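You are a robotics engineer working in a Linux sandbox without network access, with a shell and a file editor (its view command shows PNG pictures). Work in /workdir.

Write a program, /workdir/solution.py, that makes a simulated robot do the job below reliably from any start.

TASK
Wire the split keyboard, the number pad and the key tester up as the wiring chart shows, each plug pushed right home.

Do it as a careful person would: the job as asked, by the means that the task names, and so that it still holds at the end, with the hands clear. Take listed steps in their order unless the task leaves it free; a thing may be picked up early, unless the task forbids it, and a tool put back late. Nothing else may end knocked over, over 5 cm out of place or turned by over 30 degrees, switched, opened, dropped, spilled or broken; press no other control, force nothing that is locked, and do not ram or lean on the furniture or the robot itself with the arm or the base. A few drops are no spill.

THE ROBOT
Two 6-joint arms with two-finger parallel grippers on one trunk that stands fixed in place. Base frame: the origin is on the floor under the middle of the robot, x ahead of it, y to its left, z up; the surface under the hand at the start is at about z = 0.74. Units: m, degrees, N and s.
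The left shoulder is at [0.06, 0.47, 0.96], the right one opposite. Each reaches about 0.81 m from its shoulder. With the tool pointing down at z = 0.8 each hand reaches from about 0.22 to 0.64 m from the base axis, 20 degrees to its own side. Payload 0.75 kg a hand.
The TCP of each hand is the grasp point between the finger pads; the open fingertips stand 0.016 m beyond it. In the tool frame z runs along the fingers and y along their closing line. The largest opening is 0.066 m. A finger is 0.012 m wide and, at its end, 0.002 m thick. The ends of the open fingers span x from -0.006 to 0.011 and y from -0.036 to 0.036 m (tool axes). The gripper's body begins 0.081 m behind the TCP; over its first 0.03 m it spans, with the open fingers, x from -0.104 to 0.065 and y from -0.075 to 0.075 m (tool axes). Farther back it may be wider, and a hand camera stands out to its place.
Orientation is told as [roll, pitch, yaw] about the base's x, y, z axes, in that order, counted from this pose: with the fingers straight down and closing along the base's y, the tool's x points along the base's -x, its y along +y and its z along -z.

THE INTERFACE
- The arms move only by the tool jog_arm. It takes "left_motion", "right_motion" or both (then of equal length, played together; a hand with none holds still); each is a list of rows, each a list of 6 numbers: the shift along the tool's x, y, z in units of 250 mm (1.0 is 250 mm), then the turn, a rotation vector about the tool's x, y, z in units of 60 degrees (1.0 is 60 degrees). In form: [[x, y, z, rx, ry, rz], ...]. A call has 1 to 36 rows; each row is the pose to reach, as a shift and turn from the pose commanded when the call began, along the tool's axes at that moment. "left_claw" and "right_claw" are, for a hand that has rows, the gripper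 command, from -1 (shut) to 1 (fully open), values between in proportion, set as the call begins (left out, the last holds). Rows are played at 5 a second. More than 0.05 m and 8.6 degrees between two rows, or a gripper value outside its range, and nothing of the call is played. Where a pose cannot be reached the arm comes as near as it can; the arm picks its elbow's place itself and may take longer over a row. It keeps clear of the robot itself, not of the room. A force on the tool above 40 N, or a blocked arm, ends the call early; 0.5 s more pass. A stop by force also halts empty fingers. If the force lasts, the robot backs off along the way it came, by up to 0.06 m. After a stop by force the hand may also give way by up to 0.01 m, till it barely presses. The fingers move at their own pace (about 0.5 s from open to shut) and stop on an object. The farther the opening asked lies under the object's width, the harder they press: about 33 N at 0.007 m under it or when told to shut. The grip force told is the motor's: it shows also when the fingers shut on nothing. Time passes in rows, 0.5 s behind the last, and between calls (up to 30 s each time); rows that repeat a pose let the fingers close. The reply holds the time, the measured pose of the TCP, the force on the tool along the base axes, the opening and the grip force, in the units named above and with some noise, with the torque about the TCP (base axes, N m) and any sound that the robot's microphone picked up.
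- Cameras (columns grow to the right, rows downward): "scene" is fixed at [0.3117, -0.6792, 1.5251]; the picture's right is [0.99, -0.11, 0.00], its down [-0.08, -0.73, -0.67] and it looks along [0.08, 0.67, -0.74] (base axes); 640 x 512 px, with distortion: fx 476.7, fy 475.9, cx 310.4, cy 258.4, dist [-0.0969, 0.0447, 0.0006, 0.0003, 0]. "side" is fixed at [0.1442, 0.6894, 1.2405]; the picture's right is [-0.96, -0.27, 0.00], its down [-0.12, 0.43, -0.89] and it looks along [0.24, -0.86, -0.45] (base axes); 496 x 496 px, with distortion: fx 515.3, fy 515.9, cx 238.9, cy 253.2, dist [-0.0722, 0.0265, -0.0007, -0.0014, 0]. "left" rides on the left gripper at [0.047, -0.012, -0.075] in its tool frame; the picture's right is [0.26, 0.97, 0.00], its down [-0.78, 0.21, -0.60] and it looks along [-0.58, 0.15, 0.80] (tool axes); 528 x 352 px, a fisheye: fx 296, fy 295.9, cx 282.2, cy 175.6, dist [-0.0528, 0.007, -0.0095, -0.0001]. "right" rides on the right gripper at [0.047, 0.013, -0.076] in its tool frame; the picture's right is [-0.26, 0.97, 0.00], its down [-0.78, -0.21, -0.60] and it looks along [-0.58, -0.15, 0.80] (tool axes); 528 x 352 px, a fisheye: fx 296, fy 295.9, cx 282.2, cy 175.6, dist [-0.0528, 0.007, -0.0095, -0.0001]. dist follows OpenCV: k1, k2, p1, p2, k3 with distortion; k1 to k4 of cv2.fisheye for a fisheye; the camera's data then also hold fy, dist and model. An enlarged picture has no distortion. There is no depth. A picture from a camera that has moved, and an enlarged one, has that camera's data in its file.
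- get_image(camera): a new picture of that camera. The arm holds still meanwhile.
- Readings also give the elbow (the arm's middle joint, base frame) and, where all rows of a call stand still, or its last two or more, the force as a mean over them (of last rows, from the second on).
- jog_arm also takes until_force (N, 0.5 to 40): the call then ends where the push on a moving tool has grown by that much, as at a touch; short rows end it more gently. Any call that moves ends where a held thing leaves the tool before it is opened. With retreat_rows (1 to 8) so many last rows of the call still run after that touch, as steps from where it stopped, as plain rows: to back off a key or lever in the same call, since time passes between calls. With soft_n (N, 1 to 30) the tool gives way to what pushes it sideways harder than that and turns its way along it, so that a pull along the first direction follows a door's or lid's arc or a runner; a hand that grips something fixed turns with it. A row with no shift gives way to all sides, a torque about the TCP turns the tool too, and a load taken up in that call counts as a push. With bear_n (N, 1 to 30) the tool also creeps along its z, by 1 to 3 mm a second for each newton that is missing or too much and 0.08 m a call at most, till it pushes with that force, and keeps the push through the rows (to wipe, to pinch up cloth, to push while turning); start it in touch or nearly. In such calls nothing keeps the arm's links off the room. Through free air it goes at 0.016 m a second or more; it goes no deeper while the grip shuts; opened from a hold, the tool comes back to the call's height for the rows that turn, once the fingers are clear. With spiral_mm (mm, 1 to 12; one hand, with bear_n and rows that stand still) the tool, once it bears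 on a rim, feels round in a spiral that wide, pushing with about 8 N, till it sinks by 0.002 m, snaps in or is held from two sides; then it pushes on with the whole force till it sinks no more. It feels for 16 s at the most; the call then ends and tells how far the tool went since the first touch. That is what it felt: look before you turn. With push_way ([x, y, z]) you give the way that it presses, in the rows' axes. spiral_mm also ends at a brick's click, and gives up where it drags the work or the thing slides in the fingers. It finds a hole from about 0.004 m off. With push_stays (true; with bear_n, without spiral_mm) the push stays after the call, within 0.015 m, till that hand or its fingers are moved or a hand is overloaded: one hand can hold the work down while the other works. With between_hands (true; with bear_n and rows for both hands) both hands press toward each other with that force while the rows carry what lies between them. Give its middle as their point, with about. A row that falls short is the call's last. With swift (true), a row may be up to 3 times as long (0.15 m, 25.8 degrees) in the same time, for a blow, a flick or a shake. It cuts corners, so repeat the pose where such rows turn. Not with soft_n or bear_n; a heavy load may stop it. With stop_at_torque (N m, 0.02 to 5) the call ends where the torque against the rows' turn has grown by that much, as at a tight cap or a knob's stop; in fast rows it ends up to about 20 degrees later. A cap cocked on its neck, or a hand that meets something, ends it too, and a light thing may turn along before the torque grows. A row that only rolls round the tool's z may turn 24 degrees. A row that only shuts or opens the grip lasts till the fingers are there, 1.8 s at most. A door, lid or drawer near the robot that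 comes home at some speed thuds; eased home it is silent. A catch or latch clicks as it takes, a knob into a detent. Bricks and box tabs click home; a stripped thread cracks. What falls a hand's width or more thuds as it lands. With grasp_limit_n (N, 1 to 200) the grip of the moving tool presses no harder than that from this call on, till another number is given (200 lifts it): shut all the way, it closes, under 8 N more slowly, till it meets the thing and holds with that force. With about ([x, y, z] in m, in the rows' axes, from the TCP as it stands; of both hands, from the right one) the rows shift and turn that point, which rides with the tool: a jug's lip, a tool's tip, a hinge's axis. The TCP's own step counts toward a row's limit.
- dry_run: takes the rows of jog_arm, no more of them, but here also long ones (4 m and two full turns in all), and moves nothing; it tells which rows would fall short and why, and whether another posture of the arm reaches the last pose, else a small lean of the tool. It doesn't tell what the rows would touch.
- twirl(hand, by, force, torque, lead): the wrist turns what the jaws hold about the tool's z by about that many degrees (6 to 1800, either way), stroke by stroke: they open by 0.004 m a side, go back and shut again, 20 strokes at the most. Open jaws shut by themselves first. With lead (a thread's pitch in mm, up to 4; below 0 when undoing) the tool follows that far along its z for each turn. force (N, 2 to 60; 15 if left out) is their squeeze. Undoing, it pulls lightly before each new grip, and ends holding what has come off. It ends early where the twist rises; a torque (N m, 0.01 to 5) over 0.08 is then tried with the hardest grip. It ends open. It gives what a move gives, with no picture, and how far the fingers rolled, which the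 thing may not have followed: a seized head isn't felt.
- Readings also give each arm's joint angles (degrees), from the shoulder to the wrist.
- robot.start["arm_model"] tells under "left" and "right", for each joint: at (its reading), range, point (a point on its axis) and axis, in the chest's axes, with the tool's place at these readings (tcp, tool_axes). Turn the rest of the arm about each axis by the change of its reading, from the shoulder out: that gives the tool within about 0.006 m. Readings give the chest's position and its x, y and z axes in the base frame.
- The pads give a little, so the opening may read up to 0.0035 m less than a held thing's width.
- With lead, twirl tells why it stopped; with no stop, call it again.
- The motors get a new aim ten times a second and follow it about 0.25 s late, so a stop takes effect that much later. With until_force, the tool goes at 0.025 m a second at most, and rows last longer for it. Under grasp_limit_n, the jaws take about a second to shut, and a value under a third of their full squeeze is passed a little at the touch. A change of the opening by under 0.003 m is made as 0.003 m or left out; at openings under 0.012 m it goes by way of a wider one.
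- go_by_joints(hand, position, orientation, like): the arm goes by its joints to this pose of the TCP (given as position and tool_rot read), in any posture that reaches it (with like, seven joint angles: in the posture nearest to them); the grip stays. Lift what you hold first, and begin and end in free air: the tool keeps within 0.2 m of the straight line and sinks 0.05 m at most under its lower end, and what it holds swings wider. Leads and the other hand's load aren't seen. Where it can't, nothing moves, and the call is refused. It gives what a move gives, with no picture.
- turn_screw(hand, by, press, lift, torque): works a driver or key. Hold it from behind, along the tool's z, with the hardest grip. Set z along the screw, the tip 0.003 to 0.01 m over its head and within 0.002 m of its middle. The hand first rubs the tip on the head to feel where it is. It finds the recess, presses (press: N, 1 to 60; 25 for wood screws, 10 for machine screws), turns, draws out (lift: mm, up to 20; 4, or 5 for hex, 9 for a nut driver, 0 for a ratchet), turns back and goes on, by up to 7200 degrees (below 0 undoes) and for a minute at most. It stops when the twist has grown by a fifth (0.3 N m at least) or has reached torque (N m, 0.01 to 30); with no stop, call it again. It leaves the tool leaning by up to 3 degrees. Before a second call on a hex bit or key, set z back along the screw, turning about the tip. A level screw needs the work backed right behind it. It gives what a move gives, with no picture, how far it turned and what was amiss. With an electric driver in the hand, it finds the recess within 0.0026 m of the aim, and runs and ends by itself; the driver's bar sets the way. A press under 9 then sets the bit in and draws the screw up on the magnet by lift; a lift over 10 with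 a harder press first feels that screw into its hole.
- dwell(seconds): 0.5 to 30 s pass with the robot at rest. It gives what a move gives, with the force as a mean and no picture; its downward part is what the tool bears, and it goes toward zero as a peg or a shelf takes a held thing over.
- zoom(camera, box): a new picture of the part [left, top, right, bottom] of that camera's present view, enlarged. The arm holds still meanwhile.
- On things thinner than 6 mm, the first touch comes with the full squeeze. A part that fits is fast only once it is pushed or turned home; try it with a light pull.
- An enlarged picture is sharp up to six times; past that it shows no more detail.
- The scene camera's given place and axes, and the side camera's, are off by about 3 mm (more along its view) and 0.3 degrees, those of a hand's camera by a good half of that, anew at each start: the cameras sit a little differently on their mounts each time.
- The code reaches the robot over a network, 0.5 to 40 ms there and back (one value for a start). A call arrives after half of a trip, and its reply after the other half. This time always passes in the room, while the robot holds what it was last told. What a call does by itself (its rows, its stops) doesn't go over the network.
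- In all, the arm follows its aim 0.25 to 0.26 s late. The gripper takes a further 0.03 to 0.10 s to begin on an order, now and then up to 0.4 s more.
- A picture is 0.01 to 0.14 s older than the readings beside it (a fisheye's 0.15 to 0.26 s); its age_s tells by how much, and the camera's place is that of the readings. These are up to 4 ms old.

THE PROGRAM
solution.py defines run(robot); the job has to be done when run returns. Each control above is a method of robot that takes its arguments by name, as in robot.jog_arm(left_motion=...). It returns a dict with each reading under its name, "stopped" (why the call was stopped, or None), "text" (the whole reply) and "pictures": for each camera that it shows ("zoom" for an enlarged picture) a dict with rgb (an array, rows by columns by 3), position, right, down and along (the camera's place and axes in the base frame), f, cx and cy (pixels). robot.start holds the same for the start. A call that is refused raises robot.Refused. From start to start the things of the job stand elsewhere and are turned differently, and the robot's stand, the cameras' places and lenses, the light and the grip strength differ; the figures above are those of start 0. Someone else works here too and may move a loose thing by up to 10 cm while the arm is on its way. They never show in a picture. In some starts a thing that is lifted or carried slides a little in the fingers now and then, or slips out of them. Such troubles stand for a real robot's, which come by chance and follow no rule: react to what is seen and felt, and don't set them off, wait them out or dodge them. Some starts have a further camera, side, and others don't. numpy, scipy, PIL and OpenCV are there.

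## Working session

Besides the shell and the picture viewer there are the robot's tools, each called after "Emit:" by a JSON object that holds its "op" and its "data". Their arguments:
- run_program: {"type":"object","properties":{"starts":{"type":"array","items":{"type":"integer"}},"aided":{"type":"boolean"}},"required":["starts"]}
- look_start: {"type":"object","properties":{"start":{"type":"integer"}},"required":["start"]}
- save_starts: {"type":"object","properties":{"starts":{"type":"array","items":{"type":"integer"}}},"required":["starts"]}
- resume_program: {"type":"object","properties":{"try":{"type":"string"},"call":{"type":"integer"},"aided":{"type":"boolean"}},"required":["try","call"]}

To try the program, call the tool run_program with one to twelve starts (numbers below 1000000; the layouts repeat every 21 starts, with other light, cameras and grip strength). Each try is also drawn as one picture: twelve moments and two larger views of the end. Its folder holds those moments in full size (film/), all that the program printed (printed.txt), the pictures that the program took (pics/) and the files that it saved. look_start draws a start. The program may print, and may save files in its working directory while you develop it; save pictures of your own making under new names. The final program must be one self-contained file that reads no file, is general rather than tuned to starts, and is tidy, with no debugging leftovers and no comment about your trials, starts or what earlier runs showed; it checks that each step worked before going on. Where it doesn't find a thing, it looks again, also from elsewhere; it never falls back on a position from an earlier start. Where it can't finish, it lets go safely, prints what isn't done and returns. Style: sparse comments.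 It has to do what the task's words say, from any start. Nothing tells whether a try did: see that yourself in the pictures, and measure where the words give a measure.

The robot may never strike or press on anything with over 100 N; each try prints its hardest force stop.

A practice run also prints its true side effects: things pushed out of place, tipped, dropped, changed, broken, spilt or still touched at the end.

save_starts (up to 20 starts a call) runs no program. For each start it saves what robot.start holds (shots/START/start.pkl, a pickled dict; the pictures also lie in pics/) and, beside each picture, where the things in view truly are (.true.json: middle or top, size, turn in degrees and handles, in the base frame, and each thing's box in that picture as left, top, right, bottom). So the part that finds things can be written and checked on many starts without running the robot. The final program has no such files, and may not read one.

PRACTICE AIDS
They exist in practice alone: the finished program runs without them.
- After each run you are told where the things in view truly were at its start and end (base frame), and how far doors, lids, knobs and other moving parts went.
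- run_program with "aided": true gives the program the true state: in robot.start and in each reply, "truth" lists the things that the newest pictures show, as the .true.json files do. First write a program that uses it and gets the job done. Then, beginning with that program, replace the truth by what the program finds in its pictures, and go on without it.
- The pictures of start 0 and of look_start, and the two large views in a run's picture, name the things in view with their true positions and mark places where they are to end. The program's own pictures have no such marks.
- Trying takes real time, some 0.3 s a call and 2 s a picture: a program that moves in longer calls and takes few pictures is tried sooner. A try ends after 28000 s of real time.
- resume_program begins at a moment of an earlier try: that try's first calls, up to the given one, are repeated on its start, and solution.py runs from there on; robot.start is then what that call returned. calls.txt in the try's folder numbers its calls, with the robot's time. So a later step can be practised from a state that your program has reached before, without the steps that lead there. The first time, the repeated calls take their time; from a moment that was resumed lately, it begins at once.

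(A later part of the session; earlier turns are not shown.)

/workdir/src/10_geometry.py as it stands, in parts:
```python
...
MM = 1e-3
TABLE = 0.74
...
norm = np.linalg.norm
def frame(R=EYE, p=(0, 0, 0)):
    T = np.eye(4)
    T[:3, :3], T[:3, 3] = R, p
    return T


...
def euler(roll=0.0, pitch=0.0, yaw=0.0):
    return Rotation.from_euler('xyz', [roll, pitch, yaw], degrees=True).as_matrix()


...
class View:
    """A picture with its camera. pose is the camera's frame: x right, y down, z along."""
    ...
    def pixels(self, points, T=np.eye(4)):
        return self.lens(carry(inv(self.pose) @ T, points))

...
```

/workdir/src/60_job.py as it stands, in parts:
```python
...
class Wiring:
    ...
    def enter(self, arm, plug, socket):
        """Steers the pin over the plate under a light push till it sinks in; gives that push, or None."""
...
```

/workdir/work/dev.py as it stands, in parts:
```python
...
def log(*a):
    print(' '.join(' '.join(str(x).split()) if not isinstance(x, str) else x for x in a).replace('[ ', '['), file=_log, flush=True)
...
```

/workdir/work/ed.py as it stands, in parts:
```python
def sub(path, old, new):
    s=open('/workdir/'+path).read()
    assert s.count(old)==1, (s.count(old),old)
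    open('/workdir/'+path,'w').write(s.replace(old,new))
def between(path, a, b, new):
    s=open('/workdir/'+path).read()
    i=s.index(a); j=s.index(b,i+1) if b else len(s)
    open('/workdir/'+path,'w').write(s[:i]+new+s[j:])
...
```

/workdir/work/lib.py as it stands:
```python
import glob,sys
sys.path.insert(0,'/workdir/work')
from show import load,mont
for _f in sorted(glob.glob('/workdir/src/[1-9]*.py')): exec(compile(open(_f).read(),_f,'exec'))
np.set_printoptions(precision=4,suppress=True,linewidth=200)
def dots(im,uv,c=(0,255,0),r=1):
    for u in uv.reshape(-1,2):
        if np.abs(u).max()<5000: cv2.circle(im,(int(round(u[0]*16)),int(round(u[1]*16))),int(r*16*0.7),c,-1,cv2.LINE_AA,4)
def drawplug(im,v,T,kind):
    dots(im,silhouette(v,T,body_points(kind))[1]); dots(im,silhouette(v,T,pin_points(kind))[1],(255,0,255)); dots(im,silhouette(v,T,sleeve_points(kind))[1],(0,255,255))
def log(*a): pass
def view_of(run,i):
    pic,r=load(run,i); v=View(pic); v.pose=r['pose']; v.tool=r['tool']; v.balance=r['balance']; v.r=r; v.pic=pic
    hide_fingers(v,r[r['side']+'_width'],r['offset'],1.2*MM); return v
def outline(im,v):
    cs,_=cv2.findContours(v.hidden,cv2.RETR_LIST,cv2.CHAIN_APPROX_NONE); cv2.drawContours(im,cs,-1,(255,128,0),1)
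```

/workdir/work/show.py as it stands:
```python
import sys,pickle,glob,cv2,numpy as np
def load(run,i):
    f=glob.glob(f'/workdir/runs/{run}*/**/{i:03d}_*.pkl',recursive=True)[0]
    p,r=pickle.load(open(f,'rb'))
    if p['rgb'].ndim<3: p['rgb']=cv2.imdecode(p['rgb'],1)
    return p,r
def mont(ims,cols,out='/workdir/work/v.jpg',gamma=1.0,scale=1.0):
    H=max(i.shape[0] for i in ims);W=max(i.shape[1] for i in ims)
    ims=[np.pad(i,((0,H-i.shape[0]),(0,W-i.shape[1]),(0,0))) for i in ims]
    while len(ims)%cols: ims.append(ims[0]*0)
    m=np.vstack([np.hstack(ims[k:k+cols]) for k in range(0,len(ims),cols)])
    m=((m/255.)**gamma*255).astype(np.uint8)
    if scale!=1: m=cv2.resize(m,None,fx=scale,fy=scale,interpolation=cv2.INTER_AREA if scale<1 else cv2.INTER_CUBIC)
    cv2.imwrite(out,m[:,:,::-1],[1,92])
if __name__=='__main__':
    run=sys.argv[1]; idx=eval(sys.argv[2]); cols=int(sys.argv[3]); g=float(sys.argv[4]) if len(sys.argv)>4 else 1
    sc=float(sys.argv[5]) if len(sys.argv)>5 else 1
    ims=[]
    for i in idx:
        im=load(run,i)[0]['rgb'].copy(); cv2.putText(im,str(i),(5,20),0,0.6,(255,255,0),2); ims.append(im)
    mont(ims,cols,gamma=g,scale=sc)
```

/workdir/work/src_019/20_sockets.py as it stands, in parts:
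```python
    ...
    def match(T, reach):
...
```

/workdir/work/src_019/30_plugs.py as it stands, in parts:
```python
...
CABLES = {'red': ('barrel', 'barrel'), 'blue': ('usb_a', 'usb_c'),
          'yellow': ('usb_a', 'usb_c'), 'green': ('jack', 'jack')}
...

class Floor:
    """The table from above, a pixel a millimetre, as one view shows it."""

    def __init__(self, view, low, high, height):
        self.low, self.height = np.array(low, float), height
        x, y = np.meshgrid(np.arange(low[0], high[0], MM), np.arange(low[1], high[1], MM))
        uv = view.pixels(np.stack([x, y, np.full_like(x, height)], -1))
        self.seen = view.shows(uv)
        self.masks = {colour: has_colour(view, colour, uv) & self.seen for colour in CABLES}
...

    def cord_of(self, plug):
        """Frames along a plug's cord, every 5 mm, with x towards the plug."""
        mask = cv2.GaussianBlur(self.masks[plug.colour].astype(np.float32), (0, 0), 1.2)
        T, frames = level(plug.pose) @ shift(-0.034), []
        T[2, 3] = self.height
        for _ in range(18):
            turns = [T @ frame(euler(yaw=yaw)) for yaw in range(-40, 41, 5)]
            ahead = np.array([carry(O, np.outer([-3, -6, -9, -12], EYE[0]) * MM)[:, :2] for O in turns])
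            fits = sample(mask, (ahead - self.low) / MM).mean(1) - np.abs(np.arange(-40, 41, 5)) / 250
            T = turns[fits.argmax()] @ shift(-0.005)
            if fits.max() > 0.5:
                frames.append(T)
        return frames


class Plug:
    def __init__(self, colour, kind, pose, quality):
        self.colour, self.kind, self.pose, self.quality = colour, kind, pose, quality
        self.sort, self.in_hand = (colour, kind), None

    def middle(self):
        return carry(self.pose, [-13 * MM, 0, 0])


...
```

View /workdir/work/v.jpg

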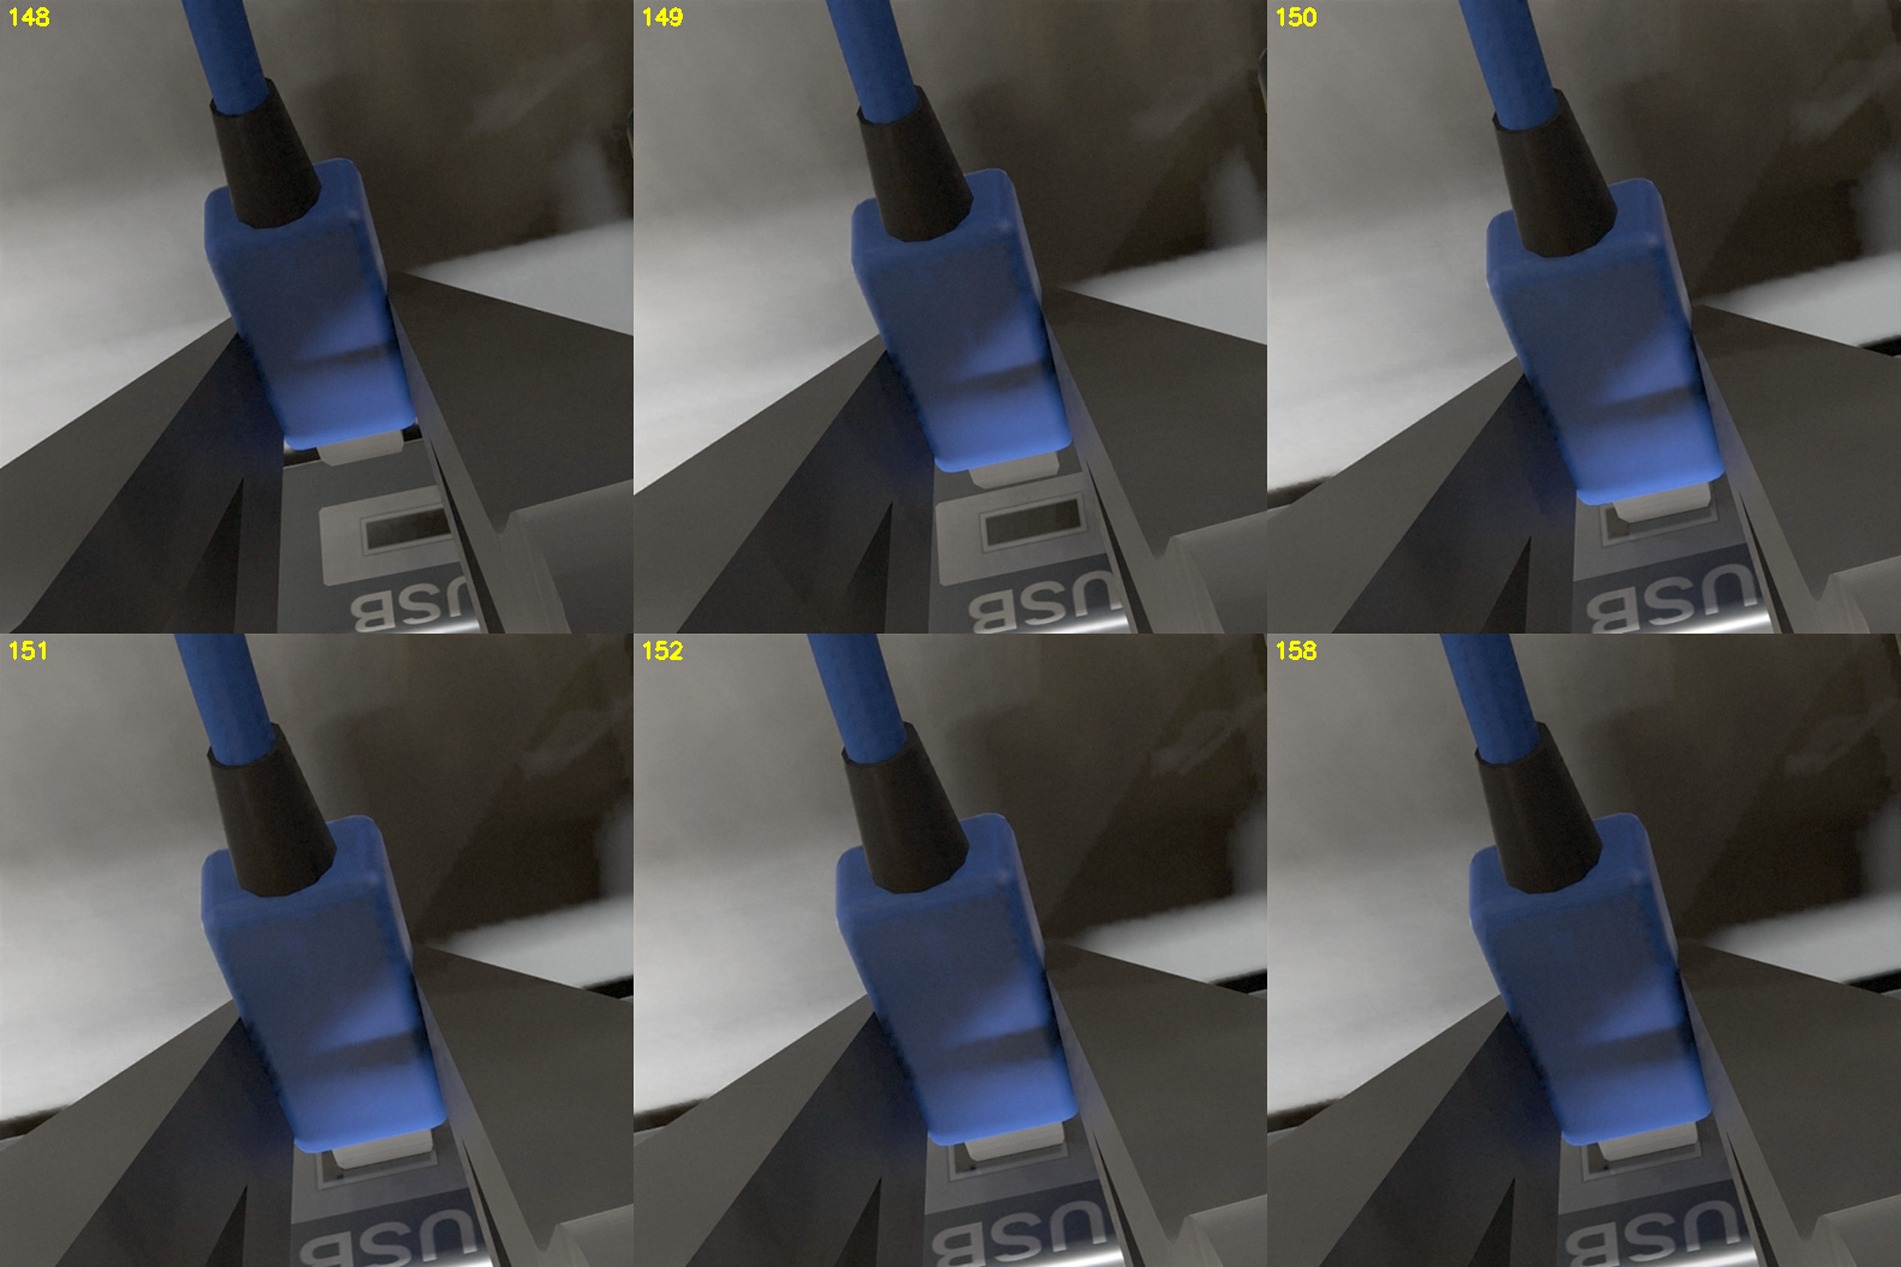

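```bash
cd /workdir && cat > work/t_enter3.py <<'E'
import re,glob,sys,numpy as np,collections
np.set_printoptions(precision=1,suppress=True,linewidth=250)
D=collections.defaultdict(list)
for f in sorted(sum([glob.glob(f'/workdir/runs/{p}_start*/log.txt') for p in sys.argv[1].split(',')],[])):
    job=None
    for l in open(f):
        if l.startswith('JOB'):
            m=re.match(r'JOB (.*?) \[.*\] [\d.]+ (\w)\w+ (-?\d+)',l); job=(m[1],m[2]) if m else None; k=0; last=None; cum=np.zeros(3)
        m=re.match(r'  sock \[(.*?)\] (\S+) (\S+) \[(.*?)\]',l)
        if m and float(m[3])>0.7 and float(m[2])>0.6: last=np.array([float(x) for x in m[1].split()]+[float(m[4].split()[1])])
        if l.startswith('  glide'): last=None
        if l.startswith('  missed'): k=0; cum=np.zeros(3)
        if l.startswith('  enter') and job:
            if last is not None: cum=cum+last[:3]
            if k<3: D[job+(k,)].append(np.r_[cum,last[3] if last is not None else 0])
            k+=1; last=None
for key in sorted(D):
    a=np.array(D[key]); print(key,len(a),'mean',a.mean(0),'std',a.std(0), a[:,1] if key[2]==1 else '')
E
python3 work/t_enter3.py 019,020,021
```

```text
('key tester POWER', 'l', 0) 21 mean [ 0.   0.   0.1 29.2] std [0.3 0.3 0.2 7.6] 
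('key tester POWER', 'l', 1) 21 mean [-0.1 -0.1  0.1 25.9] std [0.3 0.3 0.2 6.5] [ 0.8 -0.2  0.1  0.1 -0.2 -0.2  0.5  0.  -0.3 -0.1 -0.1 -0.4  0.  -0.3  0.  -0.1  0.1 -0.6 -0.3 -0.3  0.4]
('key tester POWER', 'l', 2) 9 mean [ 0.  -0.2  0.3 22.3] std [0.4 0.2 0.3 8.4] 
('key tester USB 1', 'l', 0) 22 mean [ 0.3  0.  -0.1 34. ] std [0.5 0.4 0.5 4.9] 
('key tester USB 1', 'l', 1) 21 mean [ 0.1 -0.1  0.  26.1] std [0.5 0.4 0.4 8.7] [ 0.3  0.2  0.  -0.8  0.   0.1 -1.6  0.2  0.  -0.3 -0.1  0.   0.   0.2 -0.1 -0.2  0.6 -0.5  0.  -0.2  0.2]
('key tester USB 1', 'l', 2) 18 mean [ 0.  -0.2 -0.  21.4] std [0.4 0.6 0.3 7.8] 
('key tester USB 2', 'l', 0) 22 mean [ 0.6  0.  -0.3 38.4] std [0.4 0.3 0.3 5.7] 
('key tester USB 2', 'l', 1) 22 mean [ 0.2 -0.  -0.  30.5] std [0.4 0.4 0.4 3.3] [ 0.2  0.2 -0.5 -0.2  0.3 -0.2 -0.6 -0.1  0.3  0.3 -0.5  0.1  0.   0.   0.1  0.8 -0.7 -0.5  0.2 -0.1 -0.1  0.1]
('key tester USB 2', 'l', 2) 18 mean [ 0.1 -0.   0.1 25.6] std [0.3 0.5 0.3 1.8] 
('main half LINK', 'r', 0) 21 mean [-0.1  0.   0.2 31.8] std [ 0.2  0.3  0.2 11.7] 
('main half LINK', 'r', 1) 18 mean [-0.  -0.   0.3 33.6] std [0.2 0.5 0.2 5. ] [-0.7 -0.2  0.5 -0.6  0.   0.  -0.2 -0.3 -0.1  0.4 -0.2  0.5  0.6  0.   1.1 -0.2 -0.1 -0.6]
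('main half LINK', 'r', 2) 5 mean [ 0.1  0.5  0.1 31.4] std [0.2 0.6 0.2 6.2] 
('main half USB', 'r', 0) 23 mean [ 0.1  0.3 -0.  27.4] std [ 0.3  0.6  0.3 11.5] 
('main half USB', 'r', 1) 23 mean [ 0.   0.2  0.  27. ] std [0.3 0.8 0.3 6.8] [-0.4  0.1  0.   0.  -0.2  0.2 -1.5 -0.2  0.1 -0.2  0.5 -0.1 -0.2  0.3  2.   2.2  1.   1.4 -0.1 -0.2  1.1  0.  -0.2]
('main half USB', 'r', 2) 22 mean [ 0.2  0.4  0.  24.3] std [0.7 0.9 0.4 6.1] 
('number pad USB', 'l', 0) 15 mean [-0.1 -0.1  0.2 30.8] std [0.3 0.2 0.4 6.2] 
('number pad USB', 'l', 1) 15 mean [-0.2 -0.2  0.1 26.4] std [0.4 0.6 0.5 9.2] [-0.7 -0.2  0.   0.3 -0.5  0.4  0.3 -0.3 -0.1 -0.3 -2.3  0.3 -0.3 -0.4  0.2]
('number pad USB', 'l', 2) 15 mean [-0.2 -0.2  0.2 24.5] std [0.5 0.8 0.6 8.7] 
('number pad USB', 'r', 0) 8 mean [-0.   0.4 -0.  29. ] std [0.6 0.8 0.2 4.1] 
('number pad USB', 'r', 1) 8 mean [-0.1  0.7  0.1 24.1] std [0.6 1.  0.2 2.6] [-0.1 -0.4  0.5  0.3  0.2  1.2  1.4  2.8]
('number pad USB', 'r', 2) 8 mean [-0.   1.   0.1 22.4] std [0.5 1.  0.3 2.4] 
('power pack OUT', 'l', 0) 21 mean [ 0.  -0.1  0.1 30.7] std [0.2 0.5 0.2 8.2] 
('power pack OUT', 'l', 1) 21 mean [-0.  -0.3  0.1 25.8] std [0.3 0.6 0.2 9.3] [ 0.4 -2.4 -0.2 -0.1 -0.5 -0.4  0.4  0.  -0.3  0.4  0.2  0.1 -0.2  0.   0.   0.1 -0.8 -1.  -0.5 -0.1 -0.4]
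('power pack OUT', 'l', 2) 11 mean [-0.  -0.3  0.1 23.4] std [0.3 0.8 0.3 8. ] 
('second half LINK', 'r', 0) 21 mean [-0.  -0.   0.1 32.9] std [0.1 0.2 0.2 8.8] 
('second half LINK', 'r', 1) 16 mean [-0.1  0.1  0.2 30. ] std [0.2 0.3 0.2 8.7] [-0.3  0.2  0.2  0.1  0.   0.1  0.   0.   0.2 -0.2  0.1  1.   0.4  0.2  0.  -0.5]
('second half LINK', 'r', 2) 2 mean [ 0.2  1.   0.2 37. ] std [0.1 0.7 0.2 7.7] 
```

```bash
cd /workdir && cat > work/t_enter4.py <<'E'
import re,glob,sys,numpy as np,collections
np.set_printoptions(precision=2,suppress=True,linewidth=250)
D=collections.defaultdict(list)
for f in sorted(sum([glob.glob(f'/workdir/runs/{p}_start*/log.txt') for p in sys.argv[1].split(',')],[])):
    job=None; last=None
    for l in open(f):
        if l.startswith('JOB'):
            m=re.match(r'JOB (.*?) \[.*\] [\d.]+ (\w)\w+ (-?\d+)',l); job=m[1] if m else None
            kind=job and {'POWER':'barrel','OUT':'barrel','1':'A','2':'A','USB':'C','LINK':'jack'}[job.split()[-1]]
        m=re.match(r'  sock \[(.*?)\] (\S+) (\S+) \[(.*?)\] TIP \[(.*?)\]',l)
        if m and float(m[3])>0.7 and float(m[2])>0.6: last=np.array([float(x) for x in m[1].split()]+[float(m[4].split()[1]),float(m[5].split()[0])])
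        m=re.match(r'  glide (\S+)',l)
        if m and last is not None and job and m[1] in('-6.5','-3.5'): D[(kind,m[1])].append(last)
        if m or l.startswith('  enter'): last=None
for key in sorted(D):
    a=np.array(D[key]); print(key,len(a),'mean',a.mean(0),'std',a.std(0),'max|y|',np.sort(np.abs(a[:,1]))[-4:],'min seen',np.sort(a[:,3])[:4])
E
python3 work/t_enter4.py 019,020,021; grep -h "  down" runs/02[01]_*/log.txt | sed 's/[][]/ /g' | awk '{print $4, $7}' | sort -n | awk '{printf "%s/%s ", $1,$2}' | fold -w 250 | tail -3
```

```text
('A', '-3.5') 15 mean [ 0.02  0.07  0.02 48.09 -4.34] std [0.31 0.15 0.31 6.75 1.72] max|y| [0.2 0.2 0.3 0.4] min seen [32.  40.4 43.1 44.3]
('A', '-6.5') 44 mean [-0.05  0.05  0.19 57.06 -6.44] std [0.3  0.34 0.29 9.96 0.77] max|y| [0.6 0.8 0.8 1. ] min seen [21.7 30.9 39.6 42.1]
('C', '-3.5') 25 mean [-0.26  0.04  0.22 41.85 -3.63] std [0.41 0.24 0.31 6.38 1.02] max|y| [0.2 0.3 0.7 0.7] min seen [27.1 31.5 33.7 33.9]
('C', '-6.5') 46 mean [ 0.04  0.05  0.14 52.96 -6.75] std [ 0.36  0.28  0.27 10.22  1.18] max|y| [0.6 0.6 0.7 0.7] min seen [28.6 31.3 34.4 35.1]
('barrel', '-3.5') 12 mean [-0.03 -0.07  0.19 38.43 -3.55] std [0.21 0.21 0.23 5.05 1.14] max|y| [0.3 0.3 0.4 0.4] min seen [31.4 32.2 34.2 35.2]
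('barrel', '-6.5') 42 mean [ 0.05  0.01  0.08 48.98 -6.62] std [0.15 0.23 0.2  6.83 1.56] max|y| [0.4 0.5 0.6 0.7] min seen [38.5 39.  40.  40.9]
('jack', '-3.5') 14 mean [-0.08  0.01  0.06 41.56 -3.81] std [0.22 0.15 0.15 7.4  1.05] max|y| [0.2 0.2 0.2 0.3] min seen [27.3 32.2 32.2 39.1]
('jack', '-6.5') 42 mean [-0.07  0.04  0.27 43.62 -6.12] std [ 0.22  0.25  0.23 10.28  0.77] max|y| [0.4 0.4 0.5 0.7] min seen [20.7 21.5 26.5 27.2]
1 0.7/0.6 0.7/1. 0.7/1.3 0.7/1.8 0.7/2.8 0.8/0.7 0.8/0.9 0.8/1.3 0.8/1.4 0.8/1.7 0.8/4.7 0.9/0.5 0.9/0.6 0.9/1. 0.9/2.7 1./0.6 1./0.7 1./0.8 1./3. 1./3.3 1./7.2 1.1/0.6 1.1/1.6 1.1/2.1 1.1/2.6 1.1/5.1 1.2/2.8 1.2/3.1 1.2/5.3 1.3/0.8 1.3/0.8 1.3/3. 1.
3/4. 1.3/5.1 1.4/0.7 1.4/0.7 1.4/1.4 1.4/2.8 1.4/3.2 1.5/2.8 1.5/2.8 1.5/4.2 1.6/4.4 1.6/4.9 1.7/2.9 1.7/4.1 1.7/4.4 1.7/6.1 1.8/0.6 1.8/4.2 1.8/7.3 1.8/8.2 1.9/3.3 1.9/3.5 2./1.6 2./6. 2./6.4 2./6.7 2.2/5.9 2.2/6.9 2.2/7.2 2.4/5.3 2.4/7.8 2.5/14.3 2
.7/4.2 2.7/9.7 3./7. 3.1/6.8 3.2/10.3 3.2/8.6 3.3/1.9 3.4/0.9 3.6/0.5 3.6/4.6 3.6/5. 3.9/9.4 4.5/3.4 5./8.9 5.1/9.4 6./16.4 6.2/11. 12.3/22.9 
```

```bash
cd /workdir && for s in 27 30; do echo == $s; awk '/^JOB power pack OUT/{c++} c==1' runs/021_start$s/log.txt | awk '/glide/{g=1} g' | grep -v "^pic" | cut -c1-260 | head -24; done
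```

```text
== 27
  glide -6.5 [-5.4 -0.2 -0.3]
  glide -4.5 [-3.4 -0.5 -0.8]
  hand [-10.5 -0.1 15.5] [-0.5 10.3 -0.4] 0.90
  sock [0. -0.5 0. ] 0.87 0.82 [92.5 32.9] TIP [-0.3 0.6 -0.8] [-0.3 -0.2 0. ]
  enter 0 [0. 0.] [-0.3 0.6 -0.8] [-5.6 0.6 3.2]
  hand [-10.5 -0.2 15.6] [-0.4 10.4 -0.4] 0.89
  sock [-0.3 -0.5 0.1] 0.90 1.00 [94.7 30.1] TIP [0.4 0.9 -0.6] [0.5 0.3 0.1]
  enter 3 [-0.3 0.4] [0.4 0.9 -0.6] [-3.6 0.4 -1.5]
  hand [-10.5 -0.2 15.6] [-0.3 10.4 -0.5] 0.88
  sock [-0. -0.4 0.5] 0.90 0.90 [94.3 25.8] TIP [2. 1.3 -0.9] [0.2 0.2 0.3]
  enter 6 [-0.7 0.7] [2. 1.3 -0.9] [-5.2 -1. -2.8]
   [183 jog_arm t=214.6] heard: snap
   [184 jog_arm t=215.6] stops so far: 1, the hardest at 40 N stopped in row 3 (left hand): the force on the tool passed its limit at 40 N (the readings are from after the stop); the commanded pose is now the measured one
  pressed 30 [7.9 0.8 1.6] 1
  check power pack OUT 0.97 1.00 0.93 [-1.1 0.2 -1.5] [-2.4 -0. -0. ] 0.00
  check power pack OUT 0.93 1.00 0.88 [-1.5 0. -1.2] [-2.4 0. 0. ] 0.00
ROUND 1 call 193
JOB again power pack OUT 2.358120095334143
  plug red barrel [549.7 301.7 765.7] [1.2 -0.3 -0.6] 1.79 0.89
  plug red barrel [550.3 302.3 766.8] [0. -0.6 -1.1] 1.74 0.96
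  down [0.2 -0.9 -0.2] [-1.2 0.9 0.3]
  grip 9.8 33.1
  hand [-10.2 -0.1 17.1] [-0.3 16.9 0.2] 0.92
  pressed 30 [9.8 1. -0.4] 0
== 30
  glide -6.5 [-6.7 -0.1 -0.2]
  glide -4.5 [-4.1 -0.1 0.6]
  hand [-11. -2.1 14.1] [-0.9 5.3 -1.3] 0.90
  sock [-0.2 0. 0.2] 0.89 0.98 [94.8 38.2] TIP [0.8 -0. -0.6] [-0.6 -0.2 0.9]
  enter 0 [0. 0.] [0.8 -0. -0.6] [-3.3 0.7 1.6]
  hand [-11. -2.1 14. ] [-0.9 5.2 -1.2] 0.89
  sock [-0.1 -0.4 0.1] 0.91 0.96 [94.5 33.7] TIP [1.6 0.2 -0.5] [0.1 0.2 0.1]
  enter 3 [0. 0.3] [1.6 0.2 -0.5] [-5.6 -0.1 -0.5]
   [167 jog_arm t=199.6] stops so far: 1, the hardest at 40 N stopped in row 3 (left hand): the force on the tool passed its limit at 40 N (the readings are from after the stop); the commanded pose is now the measured one
  pressed 30 [4.4 -0.9 0.5] 0
  hand [-10.9 -2.1 13.9] [-0.8 5.4 -1.2] 0.86
  sock [-0.8 -0.9 1.6] 0.85 0.94 [87.4 19.8] TIP [4.8 -0. -1.1] [0.5 0.9 -1.2]
  check power pack OUT 0.96 0.86 0.79 [-4.3 0.3 -2. ] [-5.7 0.1 0. ] 0.01
ROUND 1 call 174
JOB again power pack OUT 5.727529157272468
  plug red barrel [495.3 353.6 764.6] [1.4 -4.2 -0.4] 1.80 0.97
  plug red barrel [494.9 354.1 766.1] [0.1 -4. -0.7] 1.80 0.96
  down [-0.3 -0.9 1. ] [-2.1 1.3 0.7]
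  grip 10.0 28.5
  hand [-9.8 -1.9 17.4] [0.2 9.5 0.2] 0.92
   [188 jog_arm t=221.0] heard: snap
  pressed 18 [8.6 1.3 0.6] 1
  check power pack OUT 0.97 1.00 0.94 [0. 0.2 -1.5] [-1.3 -0.1 0. ] 0.00
  check power pack OUT 0.85 1.00 0.93 [-0.1 -0. -0.4] [-0.5 -0. 0. ] 0.00
```

```bash
cd /workdir && python3 work/sum.py 021 2>&1 | awk '/start27/,/start28/' | cut -c1-200 | head -16;  python3 work/sum.py 021 2>&1 | awk '/start30/,0' | cut -c1-200 | head -24; python3 work/sum.py 021 2>&1 | awk '/start24/,/start25/' | cut -c1-200 | head -20; grep -h "  sockets" runs/021_start27/log.txt | head -14 | cut -c1-200
```

```text
== 021_start27
26 power pack OUT (465,314|-8) 2.64 left -12 0.1 g9.8 <STOP@36 40N> e3 P30 c2.4 c2.4
38 again power pack OUT 2.358120095334143 g9.8 e3 P30(miss [9.8, 1.0, -0.4]) c0.1
47 key tester POWER (443,219|-13) 2.64 left -12 0.1 g9.8 e2 P21 c0.6
62 key tester USB 2 (457,180|-7) 2.58 left -16 0.0 land+0/419 !!the yellow plug lies under a cable
69 number pad USB (450,79|-7) 2.62 left -24 0.0 g11.8 e4 P14 c-0.1
85 key tester USB 2 (544,14|-1) 2.38 left 0 inf DRAG(y) !!the yellow cord cannot be taken
94 key tester USB 2 (465,185|32) 2.58 left -12 0.0 land-12/2 g14.8 e3 P18 c-0.0
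116 main half USB (385,-139|-28) 2.65 right -16 0.0 g11.9 e3 P14 c-0.2
131 key tester USB 1 (537,-85|-7) 2.24 left 0 inf DRAG(b) !!the blue cord cannot be taken
135 key tester USB 1 (531,-85|-6) 2.28 left 0 inf DRAG(b) !!the blue cord cannot be taken
139 key tester USB 1 (537,-86|-7) 2.24 left 0 inf DRAG(b) !!the blue cord cannot be taken
143 key tester USB 1 (535,-85|-5) 2.32 left 0 inf DRAG(b) !!the blue cord cannot be taken
147 key tester USB 1 (550,-97|-5) 2.35 left 0 inf SHIFT(b 1 -16 F) !!the blue plug is not where it was
153 main half LINK (455,-235|-9) 2.65 right -16 0.0 g9.0 e2 P21 c0.2
166 second half LINK (443,-338|-46) 2.46 right -16 0.0 g9.0 e1 P21 c0.2
== 021_start30
25 power pack OUT (439,352|8) 2.61 left -8 0.3 g10.0 <STOP@34 40N> e2 P30(miss [4.4, -0.9, 0.5]) c5.7
36 again power pack OUT 5.727529157272468 g10.0 e2 P18 c1.3 c0.5
44 key tester POWER (448,248|0) 2.70 left -12 0.1 g10.0 e4 P24 c0.2
59 key tester USB 2 (430,204|1) 2.67 left -16 0.0 g15.0 e3 P21 c-0.1
73 number pad USB (433,104|2) 2.70 left -16 0.0 g12.0 e3 P18 c-0.2
89 key tester USB 1 (407,64|-19) 2.28 left -16 0.0 land+0/304 !!the blue plug lies under a cable
95 main half USB (348,-94|-17) 2.70 right -16 0.0 g12.0 e4 P18 c-0.1
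110 key tester USB 1 (491,-40|-4) 2.31 left 0 inf DRAG(b) !!the blue cord cannot be taken
113 key tester USB 1 (491,-40|-3) 2.30 left 0 inf DRAG(b) !!the blue cord cannot be taken
116 key tester USB 1 (492,-41|-2) 2.25 left 0 inf DRAG(b) !!the blue cord cannot be taken
119 key tester USB 1 (491,-40|-3) 2.33 left 0 inf DRAG(b) !!the blue cord cannot be taken
123 main half LINK (434,-201|4) 2.65 right -12 0.1 g9.0 e2 P21 c0.1
134 second half LINK (493,-118|-2) 2.62 right 0 inf DRAG(g) !!the green cord cannot be taken
137 second half LINK (442,-299|-41) 2.59 right -20 0.0 g9.0 e2 P21 c0.1
149 key tester USB 1 (491,-41|-3) 2.31 left 0 inf DRAG(b) !!the blue cord cannot be taken
151 key tester USB 1 (494,-41|-2) 2.32 left 0 inf DRAG(b) !!the blue cord cannot be taken
153 key tester USB 1 (491,-40|-3) 2.34 left 0 inf DRAG(b) !!the blue cord cannot be taken
155 key tester USB 1 (490,-40|-2) 2.30 left 0 inf DRAG(b) !!the blue cord cannot be taken
157 key tester USB 1 (493,-42|-2) 2.35 left 0 inf DRAG(b) !!the blue cord cannot be taken
159 key tester USB 1 (491,-40|-3) 2.33 left 0 inf DRAG(b) !!the blue cord cannot be taken
161 key tester USB 1 (405,63|-18) 2.26 left -12 0.0 land+0/345 g15.0 e1 P21 c-0.1 c1.4 c1.4 c0.3 c-0.2 c-0.1 c0.1 c-0.1 c0.1 c0.1
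179 again power pack OUT 1.362714720021216 g10.0 e1 P30(miss [10.2, 3.3, -0.0]) c0.0 c0.1 c0.2 c-0.1 c-0.1 c0.2 c-0.1 c0.2 c0.1
== 021_start24
26 power pack OUT (482,163|-4) 2.70 left -16 0.0 g9.9 e2 P21 c-0.2
41 key tester POWER (472,60|-26) 2.69 left -16 0.0 g9.9 e2 P21 c0.3
56 key tester USB 2 (480,183|6) 2.32 left -16 0.0 land-24/172 down[-10.4, -11.0, 12.3] g14.9 !!the yellow plug sits badly in the fingers lay(454,90|0)
66 number pad USB (445,23|2) 2.72 right -36 0.0 g11.7 MISS MISS MISS !!the yellow plug sits badly in the fingers lay(504,-42|0)
125 key tester USB 1 (454,-16|9) 2.41 left -24 1.5 g14.9 e4 P21 c0.0
142 main half USB (473,-206|-52) 2.44 right -16 0.0 g11.9 MISS MISS e33 P18 c-0.1
200 main half LINK (416,-246|18) 2.47 right -12 0.3 g8.8 e2 P21 c0.2
220 second half LINK (457,-343|-31) 2.60 right -16 0.0 g8.8 e3 P21 c0.3
234 key tester USB 2 (437,176|48) 2.41 left -20 0.0 g14.8 e3 P14 c0.1
247 number pad USB (499,-45|3) 2.71 right -40 0.0 !!number pad USB is not as it was !!not all sockets were found
316 number pad USB (508,-49|0) 2.67 right -40 0.0 !!number pad USB is not as it was !!not all sockets were found
377 number pad USB (501,-45|3) 2.44 right -40 0.0 !!number pad USB is not as it was !!not all sockets were found
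438 number pad USB (500,-44|4) 2.35 right -40 0.0 !!number pad USB is not as it was !!not all sockets were found
499 number pad USB (502,-45|2) 2.28 right -40 0.0 !!number pad USB is not as it was !!not all sockets were found
565 number pad USB (375,358|0) 2.08 right -36 inf SHIFT(y 0 -4 F) !!the yellow plug is not where it was
571 number pad USB (502,-46|2) 2.46 right -40 0.0 !!number pad USB is not as it was !!not all sockets were found
632 number pad USB (501,-45|3) 2.60 right -40 0.0 !!number pad USB is not as it was !!not all sockets were found
701 number pad USB (509,-48|0) 2.72 right -40 0.0 !!number pad USB is not as it was !!not all sockets were found
770 number pad USB (508,-49|0) 2.70 right -40 0.0 !!number pad USB is not as it was !!not all sockets were found
  sockets [0. 0. 0.] 0.0
  sockets barrel [530.9 308.8 766. ] 4.2 [1.8 0.9 0. ] -0.0
  sockets barrel [525.4 308.9 764.3] 5.1 barrel [533.8 222.7 764.6] 0.3 [2.2 1. 0. ] -0.0
  sockets barrel [528.2 221.8 763.5] 0.4 usb_a [528.9 138.3 763.7] 0.3 usb_a [528.5 180.  763.7] 0.7 [2.5 0.7 0. ] -0.0
  sockets usb_a [524.6 178.8 763. ] 1.0 usb_a [524.2 136.8 763.5] 0.6 usb_c [551.5  46.5 749.7] 2.9 [2.6 0.4 0. ] -0.0
  sockets usb_c [545.7  44.7 748.4] 2.8 [2.7 0.4 0. ] -0.0
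  sockets [0. 0. 0.] 0.0
  sockets [0. 0. 0.] 0.0
  sockets jack [523.4 -221.6  753.1] 1.5 [-0.2 1.6 -0. ] 0.0
  sockets jack [531.6 -140.9  750.8] 1.1 jack [521.1 -220.7  750.3] 1.2 [-0.4 2.3 -0. ] 0.0
  sockets usb_c [528.5 -65.6 749.6] 0.5 jack [529.4 -140.2  749.1] -0.2 [-0.5 2.7 -0. ] 0.0
  sockets usb_c [526.4 -65.3 748.6] -0.0 [-0.6 2.8 -0. ] 0.0
  sockets barrel [531.2 300.5 767.5] 0.1 [1.7 1.7 0. ] 4.6
  sockets barrel [551.3 301.5 768.2] -0.6 [1.6 1.6 0. ] 4.6
```

```bash
cd /workdir && cp -r src work/src_021
sed -n 270,284p src/60_job.py; cat work/ed.py; python3 - <<'E'
import json,glob
d=json.load(open('/workdir/shots/0/pics/000_scene.true.json'))
print(json.dumps(d)[:2500])
E
```

```text
        fits = [fit_socket(view, P @ frame(euler(yaw=yaw), [x, 0, 0]), None, spread(2, [1, 1, 2]), 1.2)
                for x in np.arange(0, socket.pin, 2 * MM) for yaw in (0, heading(inv(P) @ socket.pose))]
        S, plate = max(fits, key=lambda fit: fit[1] + likeness(view, fit[0], socket.kind)[0])
        match, view.hidden = likeness(view, S, socket.kind)[0], hidden
        front, eye = carry(inv(S), [P[:3, 3], view.pose[:3, 3]])
        on_axis = front + (eye - front) * front[2] / (front[2] - eye[2])
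        askew = BODIES[socket.kind][1] / 2 * MM * max(0, abs((inv(S) @ P)[1, 0]) - 0.02)
        log('  check', socket.name, '%.2f %.2f %.2f' % (share, plate, match), front * 1e3, on_axis * 1e3, '%.2f' % (askew * 1e3))
        if plate < 0.6 or match < 0.6 or abs(front[2]) > 4 * MM or abs(on_axis[1]) > 2 * MM:
            return None
        socket.pose = frame(socket.pose[:3, :3], S[:3, 3])
        return askew - on_axis[0]

    # Loose plugs

def sub(path, old, new):
    s=open('/workdir/'+path).read()
    assert s.count(old)==1, (s.count(old),old)
    open('/workdir/'+path,'w').write(s.replace(old,new))
def between(path, a, b, new):
    s=open('/workdir/'+path).read()
    i=s.index(a); j=s.index(b,i+1) if b else len(s)
    open('/workdir/'+path,'w').write(s[:i]+new+s[j:])
J='src/60_job.py'
{"time_s": 0.0, "things": [{"name": "red cable", "centre": [0.319, 0.101, 0.743], "corners": [[0.273, 0.13, 0.742], [0.277, 0.067, 0.742], [0.396, 0.055, 0.745], [0.39, 0.155, 0.745]], "top_z": 0.745, "box": [247, 217, 307, 253]}, {"name": "red plug", "centre": [0.41, 0.156, 0.745], "size": [0.011, 0.011, 0.045], "yaw": -87.0, "tilt": 90, "foot_top_z": [0.74, 0.751], "box": [299, 214, 318, 220]}, {"name": "red plug", "centre": [0.416, 0.056, 0.745], "size": [0.011, 0.011, 0.045], "yaw": -87.0, "tilt": 90, "foot_top_z": [0.74, 0.751], "box": [306, 243, 326, 250]}, {"name": "yellow cable", "centre": [0.321, 0.167, 0.744], "corners": [[0.274, 0.141, 0.746], [0.384, 0.103, 0.744], [0.404, 0.2, 0.745], [0.288, 0.209, 0.742]], "top_z": 0.746, "box": [247, 204, 303, 234]}, {"name": "yellow plug", "centre": [0.424, 0.196, 0.744], "size": [0.016, 0.009, 0.044], "yaw": -102.0, "tilt": 90, "foot_top_z": [0.74, 0.749], "box": [303, 202, 322, 209]}, {"name": "yellow plug", "centre": [0.402, 0.099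, 0.744], "size": [0.013, 0.008, 0.042], "yaw": -102.0, "tilt": 90, "foot_top_z": [0.74, 0.748], "box": [299, 231, 317, 237]}, {"name": "blue cable", "centre": [0.277, -0.125, 0.742], "corners": [[0.247, -0.044, 0.742], [0.255, -0.206, 0.742], [0.372, -0.211, 0.744], [0.354, -0.023, 0.744]], "top_z": 0.744, "box": [233, 275, 310, 360]}, {"name": "blue plug", "centre": [0.374, -0.021, 0.744], "size": [0.016, 0.009, 0.044], "yaw": -85.0, "tilt": 90, "foot_top_z": [0.74, 0.749], "box": [291, 270, 312, 279]}, {"name": "blue plug", "centre": [0.391, -0.21, 0.744], "size": [0.013, 0.008, 0.042], "yaw": -84.0, "tilt": 90, "foot_top_z": [0.74, 0.748], "box": [310, 345, 331, 354]}, {"name": "green cable", "centre": [0.319, -0.365, 0.743], "corners": [[0.27, -0.339, 0.742], [0.293, -0.415, 0.742], [0.405, -0.391, 0.745], [0.375, -0.295, 0.745]], "top_z": 0.745, "box": [257, 390, 343, 468]}, {"name": "green plug", "centre": [0.396, -0.289, 0.745], "size": [0.01, 0.01, 0.049], "yaw": -73.0, "tilt": 90, "foot_top_z": [0.74, 0.75], "box": [317, 381, 342, 393]}, {"name": "green plug", "centre": [0.426, -0.384, 0.745], "size": [0.01, 0.01, 0.049], "yaw": -73.0, "tilt": 90, "foot_top_z": [0.74, 0.75], "box": [342, 430, 368, 444]}, {"name": "key tester", "centre": [0.538, 0.128, 0.767], "size": [0.13, 0.1, 0.055], "yaw": -93.0, "tilt": 0, "foot_top_z": [0.74, 0.795], "box": [339, 187, 392, 242]}, {"name": "power pack", "centre": [0.538, 0.249, 0.773], "size": [0.06, 0.1, 0.066], "yaw": -89.0, "t
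```

```bash
cd /workdir/work && cat > e1.py <<'E'
from ed import *
P='src/30_plugs.py'
between(P,"    def cord_of(self, plug):","class Plug:",'''    def runs_from(self, colour, start):
        """How far each place lies from start along the cord of this colour, which may pass under others."""
        own = self.masks[colour]
        passable = grown(own, 7) | grown(own, 20) & self.coloured
        reached = norm(self.points - start[:2], axis=-1) < 0.012
        runs = np.where(reached, 0, 1).astype(np.float32)
        for run in np.arange(0.017, 0.25, 0.005):
            reached = grown(reached, 5) & passable
            runs[reached & (runs > run)] = run
        return runs

    def pinches(self, colour, where):
        """Straight pieces of a cord in a region, as (how much else lies at the fingers' place, frame along the cord)."""
        own, others = self.points[self.masks[colour]], self.points[self.coloured & ~self.masks[colour]]
        for point in self.points[self.masks[colour] & where][::14]:
            piece = own[norm(own - point, axis=1) < 0.009]
            variances, axes = np.linalg.eigh(np.cov(piece.T, bias=True))
            if variances[0] < 3.5e-6 and variances[1] > 16e-6:
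                beside, mine = (np.abs((marks - piece.mean(0)) @ axes) for marks in (others, own))
                crowd = (beside < 0.016).all(1).sum() + ((mine < 0.015).all(1) & (mine[:, 0] > 0.005)).sum()
                yaw = np.degrees(np.arctan2(*axes[::-1, 1]))
                yield crowd, frame(euler(yaw=(yaw + 90) % 180 - 90), np.r_[piece.mean(0), self.height])


''')
sub(P,'''class Floor:''','''def grown(mask, radius):
    return cv2.dilate(mask.astype(np.uint8), cv2.getStructuringElement(cv2.MORPH_ELLIPSE, (2 * radius + 1,) * 2)) > 0


class Floor:''')
E
python3 e1.py; cat > t_cord.py <<'E'
from lib import *
import time
ims=[]
for run,i,col,p in [('021_start22',222,'yellow',(0.478,0.235)),('021_start22',223,'blue',(0.485,0.305)),('021_start22',228,'yellow',(0.478,0.237)),('021_start22',79,'yellow',(0.405,0.213)),('021_start22',101,'red',(0.409,0.198)),('021_start22',95,'yellow',(0.41,0.208))]:
    v=view_of(run,i); p=np.array(p)
    f=Floor(v,p-[0.24,0.16],p+[0.04,0.16],TABLE+3*MM)
    t=time.time(); r=f.runs_from(col,p); ps=list(f.pinches(col,(r>0.04)&(r<0.19))); print(time.time()-t,len(ps))
    im=np.clip(v.rgb,0,255).astype(np.uint8).copy()
    for c,T in ps:
        uv=v.pixels(np.array([[0,-.008,0],[0,.008,0]]),T).astype(int)
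        cv2.line(im,tuple(map(int,uv[0])),tuple(map(int,uv[1])),(0,255,0) if c<8 else (255,0,255),1)
    dots(im,v.pixels(np.r_[p,TABLE]),(255,255,255),5)
    ims.append(im)
mont(ims,3,scale=1.1)
E
python3 t_cord.py
```

```text
0.06381368637084961 52
0.034465789794921875 0
0.06051039695739746 47
0.0620265007019043 50
0.05503988265991211 37
0.04429435729980469 21
```

View /workdir/work/v.jpg

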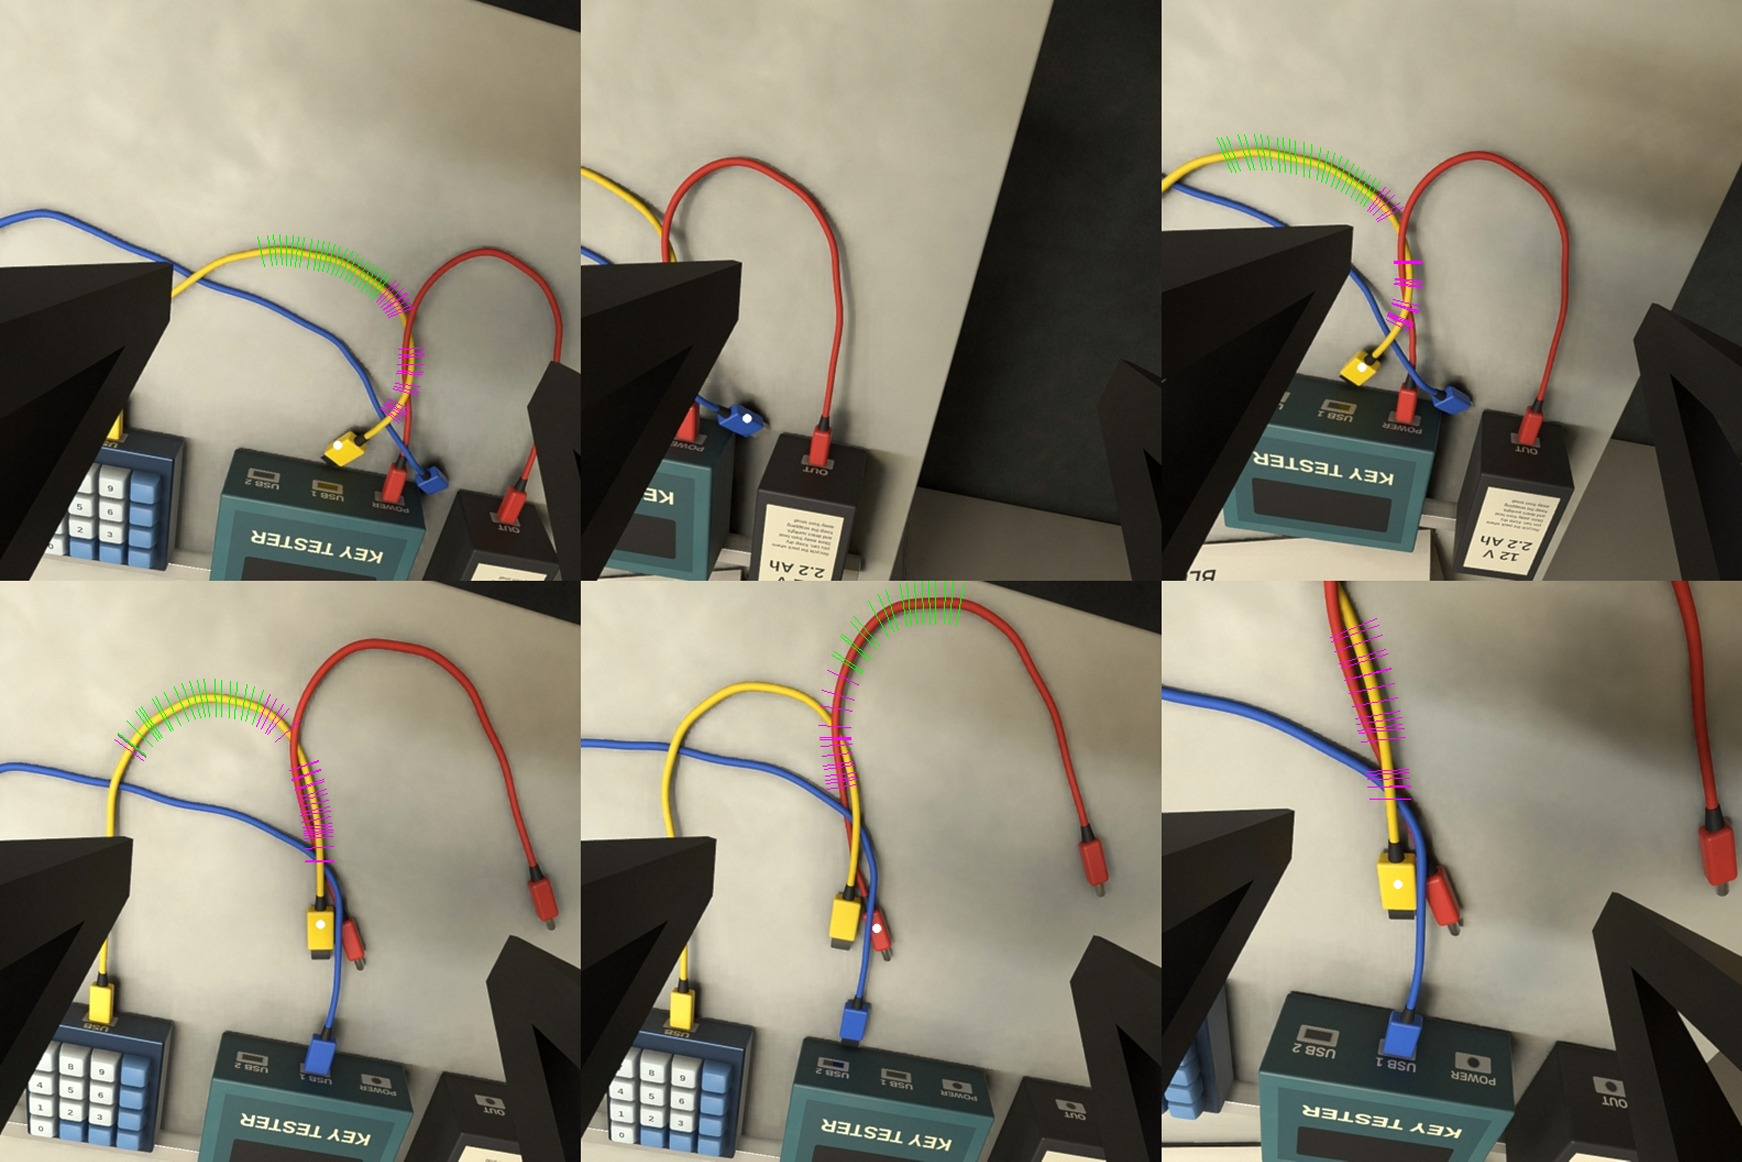

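```bash
cd /workdir/work && cat > t_len.py <<'E'
from lib import *
import pickle,json,collections
from scipy.sparse.csgraph import dijkstra
from scipy.sparse import coo_matrix
L=collections.defaultdict(list)
for s in range(40):
    d=pickle.load(open(f'/workdir/shots/{s}/start.pkl','rb'))
    v=View(d['pictures']['scene'])
    th=json.load(open(f'/workdir/shots/{s}/pics/000_scene.true.json'))['things']
    f=Floor(v,(0.15,-0.5),(0.55,0.5),TABLE+0.002)
    for col in CABLES:
        ps=[np.array(t['centre']) for t in th if t['name']==col+' plug']
        if len(ps)!=2: continue
        m=grown(f.masks[col],1)
        cost=np.where(m,1.0,np.where(grown(m,9),2.5,1e3))
        H,W=cost.shape; idx=np.arange(H*W).reshape(H,W); I=[];Jx=[];C=[];
        ok=cost<100
        for dy,dx in [(0,1),(1,0),(1,1),(1,-1),(1,2),(2,1),(1,-2),(2,-1)]:
            ys,xs=np.nonzero(ok); y2,x2=ys+dy,xs+dx; k=(y2<H)&(x2>=0)&(x2<W); ys,xs,y2,x2=ys[k],xs[k],y2[k],x2[k]; k=ok[y2,x2]
            I.append(idx[ys,xs][k]);Jx.append(idx[y2,x2][k]);C.append((cost[ys,xs]+cost[y2,x2])[k]/2*np.hypot(dy,dx))
        G=coo_matrix((np.concatenate(C),(np.concatenate(I),np.concatenate(Jx))),shape=(H*W,H*W))
        a,b=[idx[int((p[1]+0.5)*1000),int((p[0]-0.15)*1000)] for p in ps]
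        D,pr=dijkstra(G,False,a,True)
        if np.isfinite(D[b]):
            path=[b]
            while path[-1]!=a: path.append(pr[path[-1]])
            P=np.array(np.unravel_index(path,(H,W))).T
            L[col].append(int(norm(np.diff(P,axis=0),axis=1).sum()))
for c in L: print(c,sorted(L[c]))
E
python3 t_len.py
```

```text
green [352, 353, 353, 355, 357, 358, 361, 362, 362, 363, 364, 365, 365, 369, 370, 371, 378]
red [327, 333, 336, 340, 341, 341, 345, 345, 347, 348, 348, 348, 349, 349, 349, 351, 351, 352, 353, 353, 354, 354, 354, 354, 354, 355, 355, 356, 357, 358, 359, 359, 359, 360, 363, 371]
yellow [334, 336, 336, 336, 337, 337, 337, 338, 338, 338, 339, 340, 340, 341, 343, 343, 343, 344, 345, 346, 346, 347, 347, 349, 350, 351, 352, 352, 353, 354, 355, 355, 360, 360]
blue [432, 436, 436, 438, 438, 440, 442, 445, 447]
```

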